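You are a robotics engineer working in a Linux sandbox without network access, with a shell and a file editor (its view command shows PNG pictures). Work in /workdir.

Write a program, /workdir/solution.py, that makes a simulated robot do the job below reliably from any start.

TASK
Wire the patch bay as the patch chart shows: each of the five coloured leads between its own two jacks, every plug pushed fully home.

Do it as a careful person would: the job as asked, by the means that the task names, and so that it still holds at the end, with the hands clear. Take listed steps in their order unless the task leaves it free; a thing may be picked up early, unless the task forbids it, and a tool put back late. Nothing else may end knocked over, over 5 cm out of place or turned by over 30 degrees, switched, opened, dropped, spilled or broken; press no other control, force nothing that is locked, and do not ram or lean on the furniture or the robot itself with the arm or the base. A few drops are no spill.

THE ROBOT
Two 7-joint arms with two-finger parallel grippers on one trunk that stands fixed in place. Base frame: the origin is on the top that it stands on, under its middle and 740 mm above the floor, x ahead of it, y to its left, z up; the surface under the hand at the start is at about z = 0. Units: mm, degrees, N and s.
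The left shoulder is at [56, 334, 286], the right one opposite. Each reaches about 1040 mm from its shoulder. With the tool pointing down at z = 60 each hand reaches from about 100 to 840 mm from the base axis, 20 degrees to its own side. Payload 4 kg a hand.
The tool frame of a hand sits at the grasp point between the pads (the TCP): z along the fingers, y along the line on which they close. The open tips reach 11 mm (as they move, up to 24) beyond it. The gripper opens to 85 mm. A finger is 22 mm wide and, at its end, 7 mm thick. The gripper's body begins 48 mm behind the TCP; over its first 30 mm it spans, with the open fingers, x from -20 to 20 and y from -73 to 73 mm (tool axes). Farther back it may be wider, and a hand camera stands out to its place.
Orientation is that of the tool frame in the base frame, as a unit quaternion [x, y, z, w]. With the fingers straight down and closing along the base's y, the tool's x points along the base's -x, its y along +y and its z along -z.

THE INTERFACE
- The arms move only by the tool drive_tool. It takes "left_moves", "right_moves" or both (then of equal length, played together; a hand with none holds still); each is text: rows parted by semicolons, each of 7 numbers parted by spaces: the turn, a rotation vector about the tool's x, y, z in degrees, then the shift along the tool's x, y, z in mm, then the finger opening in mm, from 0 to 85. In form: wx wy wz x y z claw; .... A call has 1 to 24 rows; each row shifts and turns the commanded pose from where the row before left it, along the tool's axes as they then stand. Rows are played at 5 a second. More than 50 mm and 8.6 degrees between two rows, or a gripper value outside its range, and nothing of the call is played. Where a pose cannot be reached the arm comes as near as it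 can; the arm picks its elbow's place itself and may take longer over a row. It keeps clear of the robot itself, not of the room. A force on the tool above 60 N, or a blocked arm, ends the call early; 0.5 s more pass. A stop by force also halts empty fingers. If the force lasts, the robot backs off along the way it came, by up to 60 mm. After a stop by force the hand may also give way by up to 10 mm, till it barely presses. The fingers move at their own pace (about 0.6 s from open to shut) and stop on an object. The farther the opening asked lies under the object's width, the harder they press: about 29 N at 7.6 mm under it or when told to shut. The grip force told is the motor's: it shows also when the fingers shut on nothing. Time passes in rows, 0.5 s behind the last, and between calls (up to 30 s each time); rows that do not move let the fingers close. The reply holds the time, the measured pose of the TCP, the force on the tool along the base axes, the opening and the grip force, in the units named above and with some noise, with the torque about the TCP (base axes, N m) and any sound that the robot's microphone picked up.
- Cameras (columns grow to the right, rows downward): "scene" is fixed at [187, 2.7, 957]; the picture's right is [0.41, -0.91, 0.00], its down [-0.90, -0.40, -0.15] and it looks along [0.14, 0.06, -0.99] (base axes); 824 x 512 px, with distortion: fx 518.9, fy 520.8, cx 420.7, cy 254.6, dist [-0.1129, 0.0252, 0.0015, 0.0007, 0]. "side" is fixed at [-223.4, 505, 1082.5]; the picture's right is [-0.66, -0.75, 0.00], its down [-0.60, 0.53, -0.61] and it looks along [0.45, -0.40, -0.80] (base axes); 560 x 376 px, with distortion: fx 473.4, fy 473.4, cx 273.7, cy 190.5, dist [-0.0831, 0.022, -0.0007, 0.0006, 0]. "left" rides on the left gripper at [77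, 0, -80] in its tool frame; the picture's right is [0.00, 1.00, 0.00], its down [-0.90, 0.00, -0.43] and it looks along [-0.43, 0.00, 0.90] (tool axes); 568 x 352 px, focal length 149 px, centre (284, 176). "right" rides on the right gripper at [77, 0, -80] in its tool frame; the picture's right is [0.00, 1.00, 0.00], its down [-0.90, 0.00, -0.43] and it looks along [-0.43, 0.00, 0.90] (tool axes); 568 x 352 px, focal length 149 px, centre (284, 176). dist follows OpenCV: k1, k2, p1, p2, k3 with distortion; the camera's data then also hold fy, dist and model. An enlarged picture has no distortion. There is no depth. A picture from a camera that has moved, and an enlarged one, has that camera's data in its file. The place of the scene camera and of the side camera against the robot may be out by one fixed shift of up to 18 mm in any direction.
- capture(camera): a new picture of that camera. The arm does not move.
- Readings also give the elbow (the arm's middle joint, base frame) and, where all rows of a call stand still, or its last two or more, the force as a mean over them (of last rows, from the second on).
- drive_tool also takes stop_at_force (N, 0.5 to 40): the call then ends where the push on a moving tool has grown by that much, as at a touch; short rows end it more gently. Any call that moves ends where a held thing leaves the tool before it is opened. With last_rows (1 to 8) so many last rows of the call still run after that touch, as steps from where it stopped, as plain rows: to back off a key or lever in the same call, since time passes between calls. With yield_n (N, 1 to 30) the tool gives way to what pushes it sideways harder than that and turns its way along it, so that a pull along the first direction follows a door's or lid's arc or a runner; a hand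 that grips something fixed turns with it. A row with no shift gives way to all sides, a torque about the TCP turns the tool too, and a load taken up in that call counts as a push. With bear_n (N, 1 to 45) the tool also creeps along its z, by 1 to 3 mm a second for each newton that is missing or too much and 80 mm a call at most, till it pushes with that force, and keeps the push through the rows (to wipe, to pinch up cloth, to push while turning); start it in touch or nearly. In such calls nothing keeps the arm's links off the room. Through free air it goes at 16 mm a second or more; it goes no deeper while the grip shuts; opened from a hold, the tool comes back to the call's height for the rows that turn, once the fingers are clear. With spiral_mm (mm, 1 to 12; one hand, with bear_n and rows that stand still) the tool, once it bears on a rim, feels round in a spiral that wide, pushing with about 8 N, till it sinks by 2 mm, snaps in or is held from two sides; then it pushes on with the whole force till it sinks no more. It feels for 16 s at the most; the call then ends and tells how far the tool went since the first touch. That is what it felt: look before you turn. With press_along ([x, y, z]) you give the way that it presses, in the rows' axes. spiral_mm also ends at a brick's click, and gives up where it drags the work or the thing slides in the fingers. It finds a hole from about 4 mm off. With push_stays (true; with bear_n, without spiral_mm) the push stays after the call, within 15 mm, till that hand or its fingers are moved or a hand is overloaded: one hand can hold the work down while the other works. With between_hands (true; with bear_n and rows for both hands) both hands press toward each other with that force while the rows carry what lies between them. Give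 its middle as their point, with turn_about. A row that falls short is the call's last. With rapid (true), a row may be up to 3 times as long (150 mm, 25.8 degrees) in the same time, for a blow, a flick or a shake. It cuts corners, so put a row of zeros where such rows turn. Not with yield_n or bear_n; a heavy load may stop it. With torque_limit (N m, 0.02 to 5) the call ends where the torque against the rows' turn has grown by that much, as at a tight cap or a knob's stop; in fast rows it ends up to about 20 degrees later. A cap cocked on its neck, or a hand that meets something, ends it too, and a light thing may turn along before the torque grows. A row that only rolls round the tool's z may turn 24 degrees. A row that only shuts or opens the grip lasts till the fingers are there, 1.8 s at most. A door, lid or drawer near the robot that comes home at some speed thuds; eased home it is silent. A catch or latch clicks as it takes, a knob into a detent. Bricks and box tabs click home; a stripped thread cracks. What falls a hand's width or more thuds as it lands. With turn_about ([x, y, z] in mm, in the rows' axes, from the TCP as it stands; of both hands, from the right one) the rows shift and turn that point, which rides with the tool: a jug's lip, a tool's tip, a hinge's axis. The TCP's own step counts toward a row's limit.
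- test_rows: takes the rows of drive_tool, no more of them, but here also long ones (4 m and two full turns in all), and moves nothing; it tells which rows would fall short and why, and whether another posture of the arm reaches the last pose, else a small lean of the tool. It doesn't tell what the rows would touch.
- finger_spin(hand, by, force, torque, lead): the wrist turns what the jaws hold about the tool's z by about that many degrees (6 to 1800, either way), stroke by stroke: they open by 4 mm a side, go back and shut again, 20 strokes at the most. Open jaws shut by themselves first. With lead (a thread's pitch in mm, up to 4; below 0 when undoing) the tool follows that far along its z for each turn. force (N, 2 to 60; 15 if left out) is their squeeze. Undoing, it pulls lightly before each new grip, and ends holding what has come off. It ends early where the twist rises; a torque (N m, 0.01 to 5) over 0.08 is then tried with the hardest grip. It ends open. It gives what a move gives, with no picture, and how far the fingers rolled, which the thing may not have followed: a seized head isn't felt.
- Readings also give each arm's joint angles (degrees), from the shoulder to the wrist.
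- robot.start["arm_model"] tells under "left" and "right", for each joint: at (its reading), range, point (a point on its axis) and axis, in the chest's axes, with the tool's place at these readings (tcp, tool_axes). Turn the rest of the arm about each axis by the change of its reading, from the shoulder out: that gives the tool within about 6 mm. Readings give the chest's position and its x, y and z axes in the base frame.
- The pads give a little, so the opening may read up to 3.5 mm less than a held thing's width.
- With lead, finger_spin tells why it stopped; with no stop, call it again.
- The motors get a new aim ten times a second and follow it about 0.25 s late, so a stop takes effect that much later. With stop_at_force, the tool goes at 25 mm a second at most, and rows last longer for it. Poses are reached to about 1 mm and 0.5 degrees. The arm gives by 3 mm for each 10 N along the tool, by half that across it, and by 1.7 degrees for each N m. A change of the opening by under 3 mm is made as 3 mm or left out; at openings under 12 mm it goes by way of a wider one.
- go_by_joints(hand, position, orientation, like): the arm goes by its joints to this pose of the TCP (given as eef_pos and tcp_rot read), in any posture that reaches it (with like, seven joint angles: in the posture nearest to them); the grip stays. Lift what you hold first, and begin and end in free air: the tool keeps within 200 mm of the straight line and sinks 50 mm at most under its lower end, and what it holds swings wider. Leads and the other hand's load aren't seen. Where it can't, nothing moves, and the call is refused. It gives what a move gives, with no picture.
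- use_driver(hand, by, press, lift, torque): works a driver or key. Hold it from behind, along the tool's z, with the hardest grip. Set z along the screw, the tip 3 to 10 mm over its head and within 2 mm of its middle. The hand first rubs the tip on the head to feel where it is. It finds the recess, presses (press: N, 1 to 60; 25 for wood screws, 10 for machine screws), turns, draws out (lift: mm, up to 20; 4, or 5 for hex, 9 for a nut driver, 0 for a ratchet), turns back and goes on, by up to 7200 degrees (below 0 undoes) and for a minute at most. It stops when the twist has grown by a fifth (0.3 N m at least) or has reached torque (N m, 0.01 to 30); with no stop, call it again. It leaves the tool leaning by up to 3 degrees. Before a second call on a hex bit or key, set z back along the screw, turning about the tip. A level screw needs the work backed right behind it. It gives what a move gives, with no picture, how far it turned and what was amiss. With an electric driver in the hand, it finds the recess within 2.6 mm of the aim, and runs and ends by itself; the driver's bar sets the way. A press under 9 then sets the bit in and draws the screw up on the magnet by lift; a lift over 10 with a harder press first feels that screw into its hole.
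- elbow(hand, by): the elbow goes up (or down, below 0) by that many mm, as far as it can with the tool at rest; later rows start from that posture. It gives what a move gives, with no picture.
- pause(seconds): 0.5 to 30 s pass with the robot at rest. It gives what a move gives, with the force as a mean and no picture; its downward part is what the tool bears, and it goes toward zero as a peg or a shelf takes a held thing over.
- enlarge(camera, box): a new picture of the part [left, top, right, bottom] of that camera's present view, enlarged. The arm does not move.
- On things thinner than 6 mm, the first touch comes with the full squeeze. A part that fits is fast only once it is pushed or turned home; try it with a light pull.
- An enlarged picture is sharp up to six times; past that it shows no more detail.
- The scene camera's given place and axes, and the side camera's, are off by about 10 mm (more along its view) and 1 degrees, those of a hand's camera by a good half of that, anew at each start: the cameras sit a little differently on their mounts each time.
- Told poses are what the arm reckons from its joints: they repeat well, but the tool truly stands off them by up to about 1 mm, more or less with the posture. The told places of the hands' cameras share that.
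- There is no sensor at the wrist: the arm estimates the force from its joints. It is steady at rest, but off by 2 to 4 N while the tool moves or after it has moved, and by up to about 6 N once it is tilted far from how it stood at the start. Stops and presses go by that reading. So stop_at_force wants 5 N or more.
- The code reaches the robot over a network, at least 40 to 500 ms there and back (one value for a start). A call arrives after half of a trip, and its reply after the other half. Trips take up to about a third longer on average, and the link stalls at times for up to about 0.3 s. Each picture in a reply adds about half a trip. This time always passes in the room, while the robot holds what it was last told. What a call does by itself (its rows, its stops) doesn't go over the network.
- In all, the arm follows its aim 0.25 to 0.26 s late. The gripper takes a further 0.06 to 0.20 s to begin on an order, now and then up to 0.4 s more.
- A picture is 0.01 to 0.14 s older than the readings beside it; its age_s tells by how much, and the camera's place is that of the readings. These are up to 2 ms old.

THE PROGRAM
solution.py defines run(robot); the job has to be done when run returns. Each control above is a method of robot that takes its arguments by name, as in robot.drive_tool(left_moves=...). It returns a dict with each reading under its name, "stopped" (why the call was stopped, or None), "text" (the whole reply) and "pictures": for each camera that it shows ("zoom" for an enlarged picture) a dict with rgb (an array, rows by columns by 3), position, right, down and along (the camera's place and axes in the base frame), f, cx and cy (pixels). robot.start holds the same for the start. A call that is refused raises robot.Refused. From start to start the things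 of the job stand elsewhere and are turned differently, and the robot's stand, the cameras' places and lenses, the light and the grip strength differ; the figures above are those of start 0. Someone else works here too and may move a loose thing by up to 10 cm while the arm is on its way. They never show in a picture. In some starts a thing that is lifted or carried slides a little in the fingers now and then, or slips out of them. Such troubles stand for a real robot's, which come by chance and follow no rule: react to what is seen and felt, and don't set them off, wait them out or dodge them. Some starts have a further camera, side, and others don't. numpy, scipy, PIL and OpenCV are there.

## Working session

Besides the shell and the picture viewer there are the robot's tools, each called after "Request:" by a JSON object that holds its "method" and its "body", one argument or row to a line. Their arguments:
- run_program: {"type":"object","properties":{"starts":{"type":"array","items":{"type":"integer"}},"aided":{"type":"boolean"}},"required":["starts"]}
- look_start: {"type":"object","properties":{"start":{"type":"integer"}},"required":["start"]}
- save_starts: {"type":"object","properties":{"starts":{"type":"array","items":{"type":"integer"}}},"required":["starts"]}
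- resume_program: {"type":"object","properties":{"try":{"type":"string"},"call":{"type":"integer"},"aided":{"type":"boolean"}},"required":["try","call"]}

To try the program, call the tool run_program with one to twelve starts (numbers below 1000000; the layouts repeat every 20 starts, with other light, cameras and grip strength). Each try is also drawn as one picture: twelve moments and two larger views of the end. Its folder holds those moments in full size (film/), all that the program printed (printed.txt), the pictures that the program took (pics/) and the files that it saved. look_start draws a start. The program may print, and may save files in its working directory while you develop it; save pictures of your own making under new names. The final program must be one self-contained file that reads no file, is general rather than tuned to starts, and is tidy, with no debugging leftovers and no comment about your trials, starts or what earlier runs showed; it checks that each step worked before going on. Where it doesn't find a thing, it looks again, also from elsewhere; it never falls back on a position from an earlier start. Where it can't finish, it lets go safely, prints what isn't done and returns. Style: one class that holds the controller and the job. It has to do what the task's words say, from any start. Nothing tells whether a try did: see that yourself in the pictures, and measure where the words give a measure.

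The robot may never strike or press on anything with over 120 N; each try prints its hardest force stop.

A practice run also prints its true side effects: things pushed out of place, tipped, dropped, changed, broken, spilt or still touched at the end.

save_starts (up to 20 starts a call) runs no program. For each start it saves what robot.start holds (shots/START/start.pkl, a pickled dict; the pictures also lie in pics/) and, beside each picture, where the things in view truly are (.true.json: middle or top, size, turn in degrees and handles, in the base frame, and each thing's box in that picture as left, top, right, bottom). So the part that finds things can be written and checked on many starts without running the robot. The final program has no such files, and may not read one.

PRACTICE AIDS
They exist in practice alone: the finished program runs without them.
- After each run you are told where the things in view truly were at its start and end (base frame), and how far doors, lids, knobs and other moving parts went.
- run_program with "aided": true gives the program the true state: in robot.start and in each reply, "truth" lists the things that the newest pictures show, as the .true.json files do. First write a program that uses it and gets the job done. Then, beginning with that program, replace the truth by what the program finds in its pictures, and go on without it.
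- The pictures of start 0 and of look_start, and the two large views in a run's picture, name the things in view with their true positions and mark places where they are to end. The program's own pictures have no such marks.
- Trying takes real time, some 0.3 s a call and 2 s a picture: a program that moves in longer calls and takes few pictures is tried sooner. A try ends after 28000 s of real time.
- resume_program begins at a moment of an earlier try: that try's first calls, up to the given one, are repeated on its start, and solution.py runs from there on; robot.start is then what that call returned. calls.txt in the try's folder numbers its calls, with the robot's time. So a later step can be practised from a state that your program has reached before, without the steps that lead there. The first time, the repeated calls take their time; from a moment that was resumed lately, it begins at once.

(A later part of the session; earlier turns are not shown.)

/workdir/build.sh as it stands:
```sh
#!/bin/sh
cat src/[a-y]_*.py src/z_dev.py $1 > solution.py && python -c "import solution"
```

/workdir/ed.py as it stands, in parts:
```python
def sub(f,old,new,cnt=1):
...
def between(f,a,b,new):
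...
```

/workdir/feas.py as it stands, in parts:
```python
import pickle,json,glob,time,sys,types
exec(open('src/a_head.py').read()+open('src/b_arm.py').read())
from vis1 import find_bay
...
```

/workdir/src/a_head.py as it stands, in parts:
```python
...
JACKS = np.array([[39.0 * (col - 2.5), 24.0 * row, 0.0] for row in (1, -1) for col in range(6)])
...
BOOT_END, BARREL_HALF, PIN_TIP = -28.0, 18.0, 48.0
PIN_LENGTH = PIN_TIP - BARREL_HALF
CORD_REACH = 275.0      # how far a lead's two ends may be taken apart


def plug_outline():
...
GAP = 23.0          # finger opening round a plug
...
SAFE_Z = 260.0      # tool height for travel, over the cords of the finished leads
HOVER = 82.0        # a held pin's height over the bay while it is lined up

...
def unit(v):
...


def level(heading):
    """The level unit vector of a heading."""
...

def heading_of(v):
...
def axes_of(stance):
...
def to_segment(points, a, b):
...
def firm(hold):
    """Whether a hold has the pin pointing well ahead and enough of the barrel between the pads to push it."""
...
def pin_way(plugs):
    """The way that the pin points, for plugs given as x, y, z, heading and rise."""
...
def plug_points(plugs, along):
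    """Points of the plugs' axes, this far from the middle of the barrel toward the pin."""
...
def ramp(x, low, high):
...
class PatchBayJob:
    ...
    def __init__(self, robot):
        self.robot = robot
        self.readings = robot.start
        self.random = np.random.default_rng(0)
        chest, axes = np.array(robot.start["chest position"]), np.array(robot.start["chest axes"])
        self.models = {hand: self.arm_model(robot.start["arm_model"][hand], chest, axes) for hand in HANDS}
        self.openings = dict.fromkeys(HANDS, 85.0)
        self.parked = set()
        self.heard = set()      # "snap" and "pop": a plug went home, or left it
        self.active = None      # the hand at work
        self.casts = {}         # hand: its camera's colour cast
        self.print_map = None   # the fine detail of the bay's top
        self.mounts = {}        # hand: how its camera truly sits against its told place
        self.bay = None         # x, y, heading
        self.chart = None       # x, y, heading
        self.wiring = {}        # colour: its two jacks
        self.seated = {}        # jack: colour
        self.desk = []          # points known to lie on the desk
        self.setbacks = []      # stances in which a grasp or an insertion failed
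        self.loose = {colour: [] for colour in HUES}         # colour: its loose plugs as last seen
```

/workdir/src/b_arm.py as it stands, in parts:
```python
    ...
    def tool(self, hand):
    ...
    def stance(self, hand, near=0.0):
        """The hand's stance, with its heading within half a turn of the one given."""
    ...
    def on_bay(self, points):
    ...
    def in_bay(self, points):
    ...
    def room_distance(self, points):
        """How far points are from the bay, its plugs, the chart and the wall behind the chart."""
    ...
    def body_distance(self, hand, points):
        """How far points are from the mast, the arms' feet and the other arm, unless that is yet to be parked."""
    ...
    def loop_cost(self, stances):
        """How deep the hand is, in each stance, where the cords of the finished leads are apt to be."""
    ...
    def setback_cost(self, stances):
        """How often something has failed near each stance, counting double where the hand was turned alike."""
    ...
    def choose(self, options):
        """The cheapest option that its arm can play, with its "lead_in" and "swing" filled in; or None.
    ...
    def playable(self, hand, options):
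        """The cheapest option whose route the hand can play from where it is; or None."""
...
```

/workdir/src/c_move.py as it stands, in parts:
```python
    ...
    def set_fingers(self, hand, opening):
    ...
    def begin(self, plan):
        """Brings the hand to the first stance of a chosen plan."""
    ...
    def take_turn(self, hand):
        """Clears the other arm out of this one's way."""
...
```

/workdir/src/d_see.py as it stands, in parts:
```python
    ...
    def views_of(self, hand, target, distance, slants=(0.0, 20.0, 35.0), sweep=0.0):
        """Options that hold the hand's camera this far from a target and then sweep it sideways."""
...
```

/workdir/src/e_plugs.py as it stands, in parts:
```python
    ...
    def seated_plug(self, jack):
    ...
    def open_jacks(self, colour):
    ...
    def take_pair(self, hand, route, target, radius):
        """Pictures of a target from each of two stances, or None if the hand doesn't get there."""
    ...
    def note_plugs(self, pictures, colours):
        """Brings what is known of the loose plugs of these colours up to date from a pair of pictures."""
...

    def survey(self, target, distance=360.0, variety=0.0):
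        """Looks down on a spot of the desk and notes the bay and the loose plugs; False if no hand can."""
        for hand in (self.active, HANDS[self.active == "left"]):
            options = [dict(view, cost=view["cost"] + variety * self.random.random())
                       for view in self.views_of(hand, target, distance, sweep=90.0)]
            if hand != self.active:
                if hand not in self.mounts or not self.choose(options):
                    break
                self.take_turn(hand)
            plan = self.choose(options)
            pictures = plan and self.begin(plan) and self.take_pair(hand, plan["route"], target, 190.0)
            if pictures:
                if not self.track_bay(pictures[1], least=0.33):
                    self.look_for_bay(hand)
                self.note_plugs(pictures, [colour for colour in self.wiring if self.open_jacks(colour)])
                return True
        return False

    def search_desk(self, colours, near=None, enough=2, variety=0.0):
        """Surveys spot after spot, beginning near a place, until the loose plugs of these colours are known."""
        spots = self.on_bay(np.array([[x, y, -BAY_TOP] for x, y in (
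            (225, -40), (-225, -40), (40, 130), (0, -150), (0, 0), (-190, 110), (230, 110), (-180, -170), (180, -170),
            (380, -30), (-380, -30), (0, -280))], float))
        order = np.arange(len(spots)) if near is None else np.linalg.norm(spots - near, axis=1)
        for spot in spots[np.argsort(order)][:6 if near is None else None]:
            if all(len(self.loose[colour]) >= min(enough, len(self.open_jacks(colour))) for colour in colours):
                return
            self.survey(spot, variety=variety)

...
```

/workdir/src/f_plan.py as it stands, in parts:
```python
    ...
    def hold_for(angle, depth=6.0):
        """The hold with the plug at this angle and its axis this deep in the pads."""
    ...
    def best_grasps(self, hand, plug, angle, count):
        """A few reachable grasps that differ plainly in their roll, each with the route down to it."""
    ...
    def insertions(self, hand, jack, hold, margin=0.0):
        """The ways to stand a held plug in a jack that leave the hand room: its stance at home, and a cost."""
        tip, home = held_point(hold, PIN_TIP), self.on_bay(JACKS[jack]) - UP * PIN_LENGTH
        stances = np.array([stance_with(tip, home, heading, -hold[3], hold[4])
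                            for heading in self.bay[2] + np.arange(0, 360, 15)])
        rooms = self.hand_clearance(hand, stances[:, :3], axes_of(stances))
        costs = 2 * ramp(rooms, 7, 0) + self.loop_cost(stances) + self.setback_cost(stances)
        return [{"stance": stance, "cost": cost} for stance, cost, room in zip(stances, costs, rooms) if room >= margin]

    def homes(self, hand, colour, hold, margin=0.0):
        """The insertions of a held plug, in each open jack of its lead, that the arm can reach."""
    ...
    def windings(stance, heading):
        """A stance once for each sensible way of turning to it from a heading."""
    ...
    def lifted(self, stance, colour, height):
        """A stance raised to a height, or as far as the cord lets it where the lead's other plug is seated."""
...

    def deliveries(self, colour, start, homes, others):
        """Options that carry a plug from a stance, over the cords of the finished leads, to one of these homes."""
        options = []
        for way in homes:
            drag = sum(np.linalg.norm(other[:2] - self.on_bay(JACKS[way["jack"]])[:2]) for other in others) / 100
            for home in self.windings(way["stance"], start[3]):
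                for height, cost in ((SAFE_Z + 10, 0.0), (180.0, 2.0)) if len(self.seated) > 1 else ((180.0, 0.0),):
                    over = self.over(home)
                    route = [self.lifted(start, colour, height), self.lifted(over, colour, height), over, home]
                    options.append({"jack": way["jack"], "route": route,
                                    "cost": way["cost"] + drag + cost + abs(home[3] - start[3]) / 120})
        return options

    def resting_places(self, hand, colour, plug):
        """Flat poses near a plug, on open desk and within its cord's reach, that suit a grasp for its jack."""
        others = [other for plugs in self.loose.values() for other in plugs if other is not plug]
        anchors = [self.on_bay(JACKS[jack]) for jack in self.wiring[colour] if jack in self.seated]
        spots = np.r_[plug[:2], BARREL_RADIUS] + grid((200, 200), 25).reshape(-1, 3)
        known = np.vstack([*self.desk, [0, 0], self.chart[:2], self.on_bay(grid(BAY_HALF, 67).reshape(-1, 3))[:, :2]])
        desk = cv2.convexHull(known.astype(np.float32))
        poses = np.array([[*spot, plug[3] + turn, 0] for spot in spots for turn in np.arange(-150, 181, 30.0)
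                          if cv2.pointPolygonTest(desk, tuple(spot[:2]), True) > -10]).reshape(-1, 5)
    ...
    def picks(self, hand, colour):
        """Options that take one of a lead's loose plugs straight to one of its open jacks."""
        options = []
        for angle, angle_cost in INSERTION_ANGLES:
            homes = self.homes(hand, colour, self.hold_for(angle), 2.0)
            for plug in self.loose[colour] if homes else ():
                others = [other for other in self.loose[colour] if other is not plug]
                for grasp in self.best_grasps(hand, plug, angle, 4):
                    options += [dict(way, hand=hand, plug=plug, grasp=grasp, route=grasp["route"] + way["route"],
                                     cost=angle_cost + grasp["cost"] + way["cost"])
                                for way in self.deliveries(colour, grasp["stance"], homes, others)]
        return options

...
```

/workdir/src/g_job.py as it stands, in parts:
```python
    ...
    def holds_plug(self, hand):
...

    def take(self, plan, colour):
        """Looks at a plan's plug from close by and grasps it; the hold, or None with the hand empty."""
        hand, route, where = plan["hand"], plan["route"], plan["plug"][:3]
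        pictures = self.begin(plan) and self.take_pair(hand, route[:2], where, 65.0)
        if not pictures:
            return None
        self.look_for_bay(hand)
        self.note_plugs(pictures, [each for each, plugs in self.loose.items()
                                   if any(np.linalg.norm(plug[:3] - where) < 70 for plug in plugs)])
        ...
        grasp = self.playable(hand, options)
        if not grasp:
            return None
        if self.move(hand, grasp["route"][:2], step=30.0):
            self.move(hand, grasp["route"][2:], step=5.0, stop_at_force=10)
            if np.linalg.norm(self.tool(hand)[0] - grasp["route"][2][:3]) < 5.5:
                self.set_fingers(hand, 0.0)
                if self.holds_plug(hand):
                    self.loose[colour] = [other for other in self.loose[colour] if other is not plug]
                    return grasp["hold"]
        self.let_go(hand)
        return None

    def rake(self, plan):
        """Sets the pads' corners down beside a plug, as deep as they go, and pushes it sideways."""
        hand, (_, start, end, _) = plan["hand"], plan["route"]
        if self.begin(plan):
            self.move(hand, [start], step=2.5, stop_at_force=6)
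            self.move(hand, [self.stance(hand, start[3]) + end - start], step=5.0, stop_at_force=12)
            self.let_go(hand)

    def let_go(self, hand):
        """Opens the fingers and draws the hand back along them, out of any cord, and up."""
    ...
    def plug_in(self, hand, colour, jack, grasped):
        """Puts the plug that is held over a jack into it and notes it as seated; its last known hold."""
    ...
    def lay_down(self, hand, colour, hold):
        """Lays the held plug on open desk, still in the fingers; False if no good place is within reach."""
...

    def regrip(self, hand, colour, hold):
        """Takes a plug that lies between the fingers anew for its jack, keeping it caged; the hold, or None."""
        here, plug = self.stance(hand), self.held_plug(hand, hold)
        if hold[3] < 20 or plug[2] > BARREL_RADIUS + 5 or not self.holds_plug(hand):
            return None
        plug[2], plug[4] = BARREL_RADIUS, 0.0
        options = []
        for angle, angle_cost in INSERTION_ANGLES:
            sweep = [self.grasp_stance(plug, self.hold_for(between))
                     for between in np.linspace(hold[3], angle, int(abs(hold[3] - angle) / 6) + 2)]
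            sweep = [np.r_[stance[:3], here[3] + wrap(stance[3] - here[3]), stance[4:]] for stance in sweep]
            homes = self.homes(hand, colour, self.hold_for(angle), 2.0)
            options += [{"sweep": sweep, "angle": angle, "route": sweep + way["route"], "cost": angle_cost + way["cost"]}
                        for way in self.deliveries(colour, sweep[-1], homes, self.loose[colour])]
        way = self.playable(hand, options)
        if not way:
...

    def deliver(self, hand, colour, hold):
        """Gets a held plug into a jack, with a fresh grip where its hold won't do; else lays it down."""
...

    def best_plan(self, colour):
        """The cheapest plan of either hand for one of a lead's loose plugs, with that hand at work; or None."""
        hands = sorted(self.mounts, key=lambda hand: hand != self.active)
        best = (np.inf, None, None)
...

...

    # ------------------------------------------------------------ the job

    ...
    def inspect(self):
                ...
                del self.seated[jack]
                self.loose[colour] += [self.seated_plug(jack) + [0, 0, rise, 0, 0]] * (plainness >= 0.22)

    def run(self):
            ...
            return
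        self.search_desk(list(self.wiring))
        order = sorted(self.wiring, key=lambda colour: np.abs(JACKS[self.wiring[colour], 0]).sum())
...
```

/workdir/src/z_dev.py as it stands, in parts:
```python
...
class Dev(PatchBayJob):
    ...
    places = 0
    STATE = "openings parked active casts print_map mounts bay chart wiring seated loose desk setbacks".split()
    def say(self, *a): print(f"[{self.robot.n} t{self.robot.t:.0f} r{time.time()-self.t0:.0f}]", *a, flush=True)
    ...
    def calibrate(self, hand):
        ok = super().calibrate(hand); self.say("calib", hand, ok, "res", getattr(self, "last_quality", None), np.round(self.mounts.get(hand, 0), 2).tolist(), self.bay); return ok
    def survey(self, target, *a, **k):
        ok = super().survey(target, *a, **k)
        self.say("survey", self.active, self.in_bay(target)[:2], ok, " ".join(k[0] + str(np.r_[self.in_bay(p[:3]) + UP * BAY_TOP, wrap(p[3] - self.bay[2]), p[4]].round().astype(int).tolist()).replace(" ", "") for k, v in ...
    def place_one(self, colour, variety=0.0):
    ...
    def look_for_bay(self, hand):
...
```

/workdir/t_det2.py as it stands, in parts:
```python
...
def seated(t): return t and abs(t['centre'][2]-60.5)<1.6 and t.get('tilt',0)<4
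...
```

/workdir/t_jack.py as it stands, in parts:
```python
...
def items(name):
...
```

View /workdir/v/a.png

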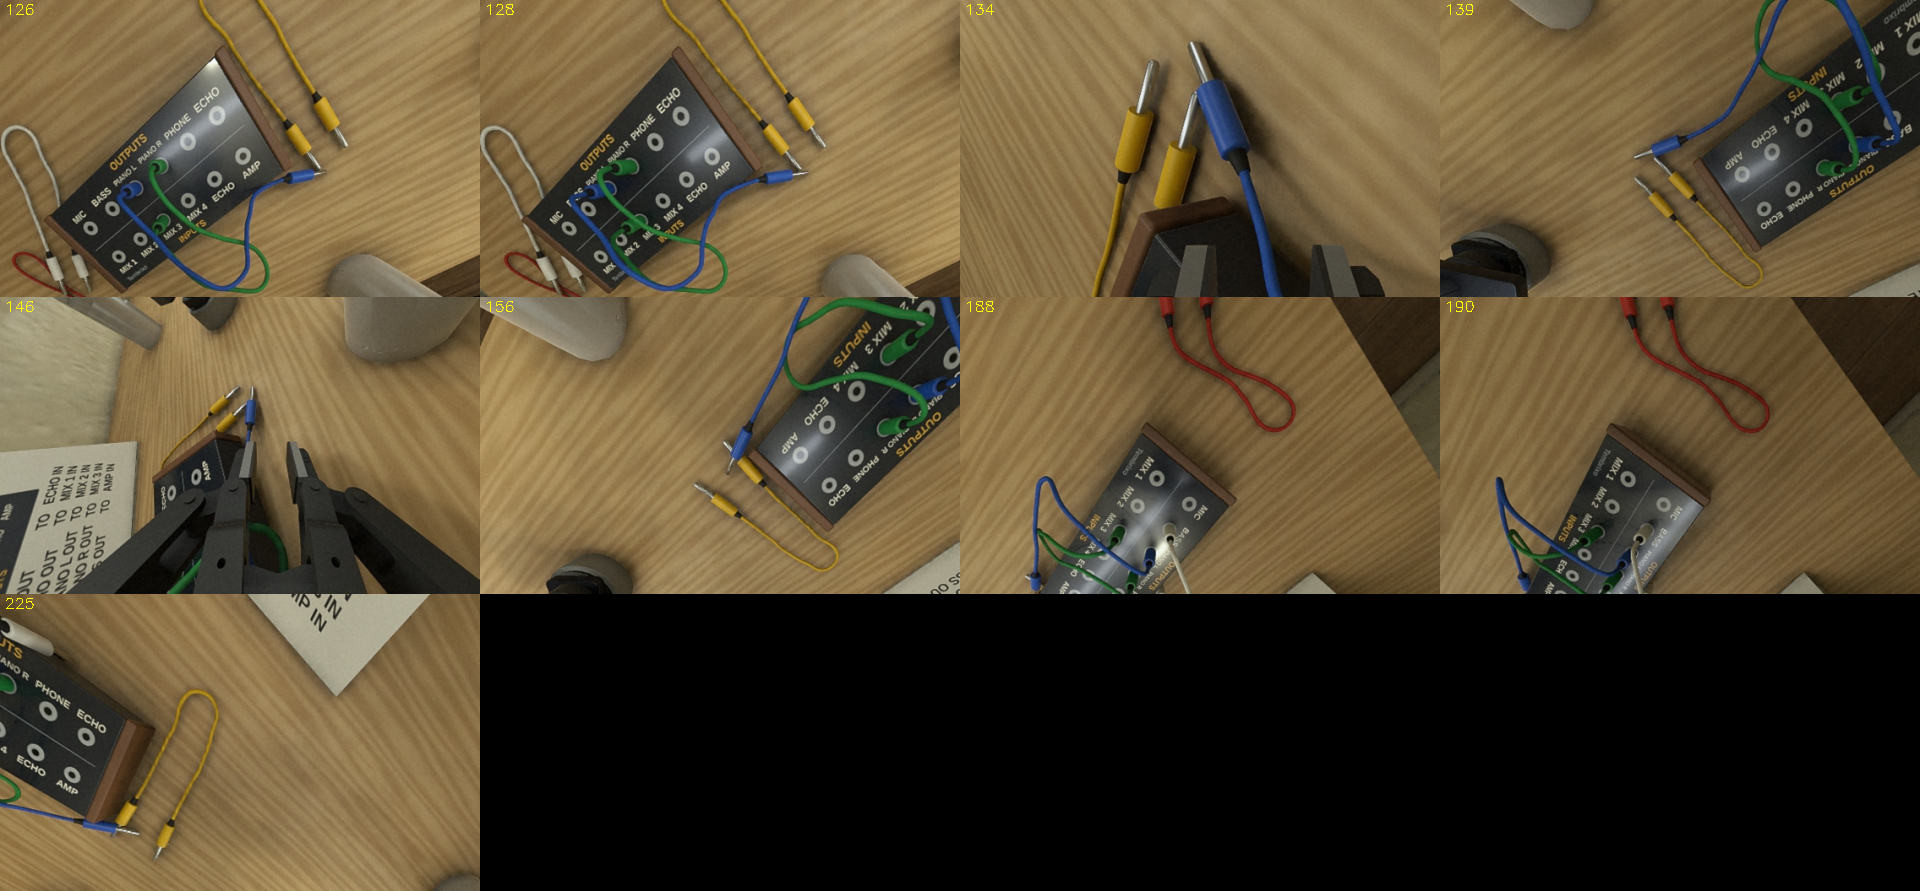

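```bash
cd /workdir && python - <<'E'
from ed import *
sub('a_head.py','''CORD_REACH = 275.0      # how far a lead's two ends may be taken apart
''','''CORD_REACH = 275.0      # how far a lead's two ends may be taken apart
CORD_CURL = 95.0        # how far to the side of an upright plug the springy cord holds its twin
''')
sub('a_head.py','''HOVER = 82.0 ''','''HANG_Z = 420.0      # tool height at which a held plug's twin hangs clear of those cords
HOVER = 82.0 ''')
sub('a_head.py','''        self.desk = []  ''','''        self.curls = {}         # colour: the side to which its cord curls from the plug that was seated first
        self.desk = []  ''')
between('f_plan.py','    def deliveries(','    def resting_places(','''    def curl_of(self, colour, plug, stance):
        """The side, in the tool frame of a grasp, to which a plug's cord curls; zero where that isn't known."""
        twins = [other[:3] - plug[:3] for other in self.loose[colour] if np.linalg.norm(other[:3] - plug[:3]) > 10]
        side = twins[0] if twins else self.curls.get(colour, np.zeros(3))
        return unit(side - (side @ pin_way(plug)) * pin_way(plug) + 1e-9) @ axes_of(stance) * side.any()

    def landing(self, jack, home, curl, turns=0.0):
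        """Where a plug's twin comes down when the plug is put in a jack; the palm pushes the cord back a little."""
        way = heading_of(axes_of(home) @ curl - 0.5 * level(home[3]))
        return self.on_bay(JACKS[jack]) * [1, 1, 0] + CORD_CURL * level(way + turns)

    def landing_cost(self, hand, colour, jack, home, curl):
        """How apt a plug's twin is to come down where it can't be grasped."""
        spots = self.landing(jack, home, curl, np.array([-30.0, -15.0, 0.0, 15.0, 30.0]))
        room = np.minimum(self.room_distance(spots), self.body_distance(hand, spots) - 30)
        for other in (plug for each, plugs in self.loose.items() if each != colour for plug in plugs):
            room = np.minimum(room, to_segment(spots, *plug_points(other, (BOOT_END, PIN_TIP))) + 15)
        return 6 * ramp(room, 45, 10).mean()

    def deliveries(self, hand, colour, start, homes, curl):
        """Options that carry a plug from a stance, over the cords of the finished leads, to one of these homes."""
        first = len(self.open_jacks(colour)) == 2
        heights = [HANG_Z] * first + [SAFE_Z + 10] * (first or len(self.seated) > 1) + [180.0]
        options = []
        for way in homes:
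            cost = way["cost"] + (self.landing_cost(hand, colour, way["jack"], way["stance"], curl) if first else 0.0)
            for home, (lower, height) in product(self.windings(way["stance"], start[3]), enumerate(heights)):
                over = self.over(home)
                options.append({"jack": way["jack"], "cost": cost + 2 * lower + abs(home[3] - start[3]) / 120, "route": [
                    self.lifted(start, colour, height), self.lifted(over, colour, height), over, home]})
        return options

''')
sub('f_plan.py','''                others = [other for other in self.loose[colour] if other is not plug]
                for grasp in self.best_grasps(hand, plug, angle, 4):
''','''                for grasp in self.best_grasps(hand, plug, angle, 4):
                    curl = self.curl_of(colour, plug, grasp["stance"])
''')
sub('f_plan.py','self.deliveries(colour, grasp["stance"], homes, others)]','self.deliveries(hand, colour, grasp["stance"], homes, curl)]')
sub('f_plan.py','''self.loop_cost(stances) + self.setback_cost(stances)
''','''self.loop_cost(stances) + self.setback_cost(stances)
        costs += 4 * any(to_segment(self.on_bay(JACKS[jack]), *plug_points(other, (BOOT_END, PIN_TIP))) < 18
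                         for plugs in self.loose.values() for other in plugs if other[4] > -90)
''')
sub('e_plugs.py','''    def search_desk(self, colours, near=None, enough=2, variety=0.0):
        """Surveys spot after spot, beginning near a place, until the loose plugs of these colours are known."""''','''    def search_desk(self, colours, count, near=None, enough=2, variety=0.0):
        """Surveys so many spots at most, beginning near a place, until the loose plugs of these colours are known."""''')
sub('e_plugs.py','[:6 if near is None else None]','[:count]')
between('g_job.py','    def take(','        options = []','''    def sight(self, plan, colour):
        """Looks at a plan's plug from close by; its pose, or None if it isn't there."""
        hand, where = plan["hand"], plan["plug"][:3]
        pictures = self.begin(plan) and self.take_pair(hand, plan["route"][:2], where, 65.0)
        if not pictures:
            return None
        self.look_for_bay(hand)
        near = [each for each, plugs in self.loose.items() if any(np.linalg.norm(plug[:3] - where) < 70 for plug in plugs)]
        for views, colours in ((pictures, near), (pictures[1:], [colour])):      # it may have swung between the two
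            self.note_plugs(views, colours)
            plug = min(self.loose[colour], key=lambda plug: np.linalg.norm(plug[:3] - where), default=None)
            if plug is not None and np.linalg.norm(plug[:3] - where) < 30:
                return plug
        return None

    def take(self, plan, plug):
        """Grasps a plug from where the hand has looked at it, much as planned; the hold, or None with the hand empty."""
        hand, route = plan["hand"], plan["route"]
''')
sub('g_job.py','''                    self.loose[colour] = [other for other in self.loose[colour] if other is not plug]
''','')
sub('g_job.py','def regrip(self, hand, colour, hold):','def regrip(self, hand, colour, hold, curl):')
sub('g_job.py','self.deliveries(colour, sweep[-1], homes, self.loose[colour])','self.deliveries(hand, colour, sweep[-1], homes, curl)')
between('g_job.py','    def deliver(','    def best_plan(','''    def deliver(self, hand, colour, plug, hold):
        """Gets a held plug into a jack, with a fresh grip where its hold won't do; else lays it down.

        Gives the spot at which to look for what is left loose of its lead.
        """
        curl, spot = self.curl_of(colour, plug, self.stance(hand)), None
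        self.loose[colour] = [other for other in self.loose[colour] if other is not plug]
        for regrips in (2, 1, 0):
            homes = self.homes(hand, colour, hold) if firm(hold) else []
            way = self.playable(hand, self.deliveries(hand, colour, self.stance(hand), homes, curl))
            if way and self.carry(hand, way["route"][:-1]):
                self.loose[colour] = []
                hold = self.plug_in(hand, colour, way["jack"], hold)
                if way["jack"] in self.seated:
                    self.curls[colour] = self.tool(hand)[1] @ curl
                    spot = self.landing(way["jack"], self.stance(hand), curl)
            if spot is not None or not self.holds_plug(hand):
                break
            laid = self.lay_down(hand, colour, self.hold_for(90.0) if hold is None else hold)
            hold = self.regrip(hand, colour, hold, curl) if laid and regrips and hold is not None else None
            if hold is None:
                break
        spot = self.tool(hand)[0] if spot is None else spot
        self.let_go(hand)
        self.loose[colour] = []
        return spot

''')
between('g_job.py','    def best_plan(','    # ------------------------------------------------------------ the job','''    def best_plan(self, colour, limit=np.inf):
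        """The cheapest plan of either hand for one of a lead's loose plugs, with that hand ready; or None."""
        hands = sorted(self.mounts, key=lambda hand: hand != self.active)
        least, best, kind = limit, None, None
        for (options_for, extra), hand in product(((self.picks, 0.0), (self.shifts, 4.5), (self.rakes, 9.0)), hands):
            extra += 1.0 * (hand != self.active)
            plan = self.choose(options_for(hand, colour)) if least > extra + 3.0 else None
            if plan and plan["cost"] + extra < least:
                least, best, kind = plan["cost"] + extra, plan, options_for
        if best and best["hand"] != self.active:
            self.take_turn(best["hand"])
            best = self.choose(kind(best["hand"], colour))
        if best and self.openings[self.active] != GAP:
            self.set_fingers(self.active, GAP)
        return best

    def replug(self, colour, jack):
        """Pulls a lead's seated plug, lifts its twin out of a tight spot by the cord and plugs it in anew.

        Gives the spot at which to look for what is left loose of the lead.
        """
        del self.seated[jack]
        self.loose[colour] = [self.seated_plug(jack)]
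        plan = self.best_plan(colour)
        if plan and plan["grasp"] and self.begin(plan):
            self.look_for_bay(self.active)
            plug = self.loose[colour][0] = self.seated_plug(jack)
            hold = self.take(plan, plug)
            if hold is not None:
                spot = self.deliver(self.active, colour, plug, hold)
                self.heard.discard("pop")
                return spot
            self.setbacks.append(plan["route"][3])
        self.seated[jack], self.loose[colour] = colour, []
        return self.on_bay(JACKS[jack])

    def place_one(self, colour, variety):
        """One try at getting one more of a lead's plugs into its jack."""
        taken = [jack for jack in self.wiring[colour] if jack in self.seated]
        if not self.loose[colour]:
            self.search_desk([colour], 4 if taken else 12, self.on_bay(JACKS[taken or self.wiring[colour]].mean(0)), 1, variety)
        if len(self.loose[colour]) == 1 and not taken:
            self.survey(self.loose[colour][0], variety=variety)
        plan = self.best_plan(colour, 13.0 if taken else np.inf)
        if not plan and not taken:
            self.loose[colour] = []
            return
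        if not plan:
            spot = self.replug(colour, taken[0])
        elif not plan["grasp"]:
            spot = plan["plug"]
            self.rake(plan)
            self.setbacks = [stance for stance in self.setbacks if np.linalg.norm(stance[:3] - spot[:3]) > 45]
        elif (plug := self.sight(plan, colour)) is None or (hold := self.take(plan, plug)) is None:
            spot = plan["plug"]
            self.setbacks.append(plan["route"][3])
        else:
            spot = self.deliver(self.active, colour, plug, hold)
        if self.open_jacks(colour):
            self.survey(spot, variety=variety)

''')
sub('g_job.py','self.search_desk(list(self.wiring))','self.search_desk(list(self.wiring), 4)')
sub('g_job.py','''                self.loose[colour] += [self.seated_plug(jack) + [0, 0, rise, 0, 0]] * (plainness >= 0.22)''','''                self.loose[colour] = [self.seated_plug(jack) + [0, 0, rise, 0, 0]] * (plainness >= 0.22)''')
sub('e_plugs.py','''    def survey(self, target, distance=360.0, variety=0.0):
        """Looks down on a spot of the desk and notes the bay and the loose plugs; False if no hand can."""
''','''    def survey(self, spot, variety=0.0):
        """Looks down on a spot of the desk and notes the bay and the loose plugs; False if no hand can."""
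        target = np.r_[spot[:2], 0.0]
''')
sub('e_plugs.py','self.views_of(hand, target, distance, sweep=90.0)','self.views_of(hand, target, 360.0, sweep=90.0)')
# dev
sub('z_dev.py','seated loose desk setbacks"','seated loose desk setbacks curls"')
sub('z_dev.py','self.in_bay(target)[:2], ok,','self.in_bay(target[:3])[:2].round(), "" if ok else "SURVEY FAILED",')
sub('z_dev.py','getattr(self, "last_quality", None), np.round','np.round(np.max(getattr(self, "last_quality", 0)), 2), np.round')
between('z_dev.py','    def take(','    def rake(','''    def tell(self, plan):
        self.say(" plan", plan["hand"], "jack", plan.get("jack"), "cost %.1f" % plan["cost"], "angle", plan["grasp"]["hold"][3], "roll", plan["grasp"]["roll"], "head %.0f>%.0f" % (plan["route"][3][3] - self.bay[2], plan["route"][-1][3] - self.bay[2]), "top %.0f" % plan["route"][5][2], "swing" * (plan["swing"] is not None), self.in_bay(plan["place"][:3])[:2] if "place" in plan else "")
    def sight(self, plan, colour):
        r = super().sight(plan, colour)
        if r is None: self.say("  NOT SIGHTED", self.loose[colour], self.readings["stopped"])
        return r
    def take(self, plan, plug):
        g = super().take(plan, plug)
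        if g is None: self.say("  TAKE FAILED", self.trail[-5:], plug)
        return g
    def drive(self, hand, rows, **guard):
        r = super().drive(hand, rows, **guard); self.trail = getattr(self, "trail", [])[-8:] + [(self.robot.n, round(self.readings[hand + "_opening"]), round(self.readings[hand + "_eef_pos"][2]), "stop" * (not r))]; return r
    def replug(self, colour, jack):
        self.say(" REPLUG", jack); return super().replug(colour, jack)
    def carry(self, hand, route):
        r = super().carry(hand, route)
        if not r: self.say("  CARRY FAILED", self.trail[-3:], self.readings[hand + "_contact_force"])
        return r
''')
sub('z_dev.py','''    def best_plan(self, colour):
        r = super().best_plan(colour)
''','''    def best_plan(self, colour, *a):
        r = super().best_plan(colour, *a)
        if r and r["grasp"]: self.tell(r)
''')
E
./build.sh && cat t_plan.py
```

```text
from dev import *
from t_col import plugs
B=pickle.load(open('bays.pkl','rb'))
def setup(i):
    J=job(i); J.bay=B[i]; J.chart,_=J.find_chart(list(J.robot.start['pictures'].values())); J.mounts={h:np.zeros(6) for h in HANDS}
    J.wiring={'green': [3, 8], 'blue': [2, 7], 'white': [1, 11], 'red': [0, 10], 'yellow': [5, 6]}
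    for k,c,a in plugs(i): J.loose[k].append(np.r_[c[:2],7,heading_of(a),0]); J.desk.append(c[:2])
    return J
if __name__=='__main__':
  for i in map(int,sys.argv[1:]):
    J=setup(i); print('start',i)
    for k in J.wiring:
        line=f'  {k:7s}{J.in_bay(J.loose[k][0][:3])[:2].round()} '; ok=False
        for f in (J.picks,J.shifts):
            for h in HANDS:
                J.active=HANDS[h=='left']; t0=time.time(); o=f(h,k); pl=J.choose(o); ok|=bool(pl)
                line+=f" | {h[0]} n={len(o)} "+(f"c={pl['cost']:.1f} j{pl.get('jack')} th{pl['grasp']['hold'][3]:.0f} r{pl['grasp']['roll']:.0f} {pl['route'][3][3]:.0f}>{pl['route'][-1][3]:.0f} z{pl['route'][5][2]:.0f}" if pl else '--')+f" {time.time()-t0:.1f}s"
            if ok: break
        print(line)
        J.loose[k]=[]; J.seated.update({j:k for j in J.wiring[k]})
```

```bash
cd /workdir; ls; wc -l src/*.py; cat build.sh; ls runs
```

```text
base.py
bays.pkl
build.sh
ch.py
col.py
det.pkl
dev.py
ed.py
exp1.py
exp2.py
exp3.py
exp4.py
exp5.py
feas.py
kin.py
mont.py
off1.py
pairs.pkl
pics
runs
shots
shp.py
solution.py
src
start0
t_c2.py
t_cal.py
t_cal2.py
t_cal3.py
t_col.py
t_dbg.py
t_det.py
t_det2.py
t_find.py
t_ft.py
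t_h3.py
t_hold.py
t_hold2.py
t_insp.py
t_jack.py
t_lay.py
t_pair.py
t_plan.py
t_set.py
t_shape.py
tile.py
tr.py
v
vis1.py
x1.py
   284 src/a_head.py
   249 src/b_arm.py
    72 src/c_move.py
   278 src/d_see.py
   267 src/e_plugs.py
   221 src/f_plan.py
   352 src/g_job.py
   121 src/z_dev.py
    27 src/z_test1.py
  1871 total
#!/bin/sh
cat src/[a-y]_*.py src/z_dev.py $1 > solution.py && python -c "import solution"
002_start2
003_start0
004_start0
005_start0
006_start0
007_start0
008_start0
008_start1
008_start2
008_start3
009_start0
009_start3
010_start0
010_start3
011_start0
011_start3
012_start3
013_start3
014_start0
014_start3
015_start0
016_start21
016_start24
```

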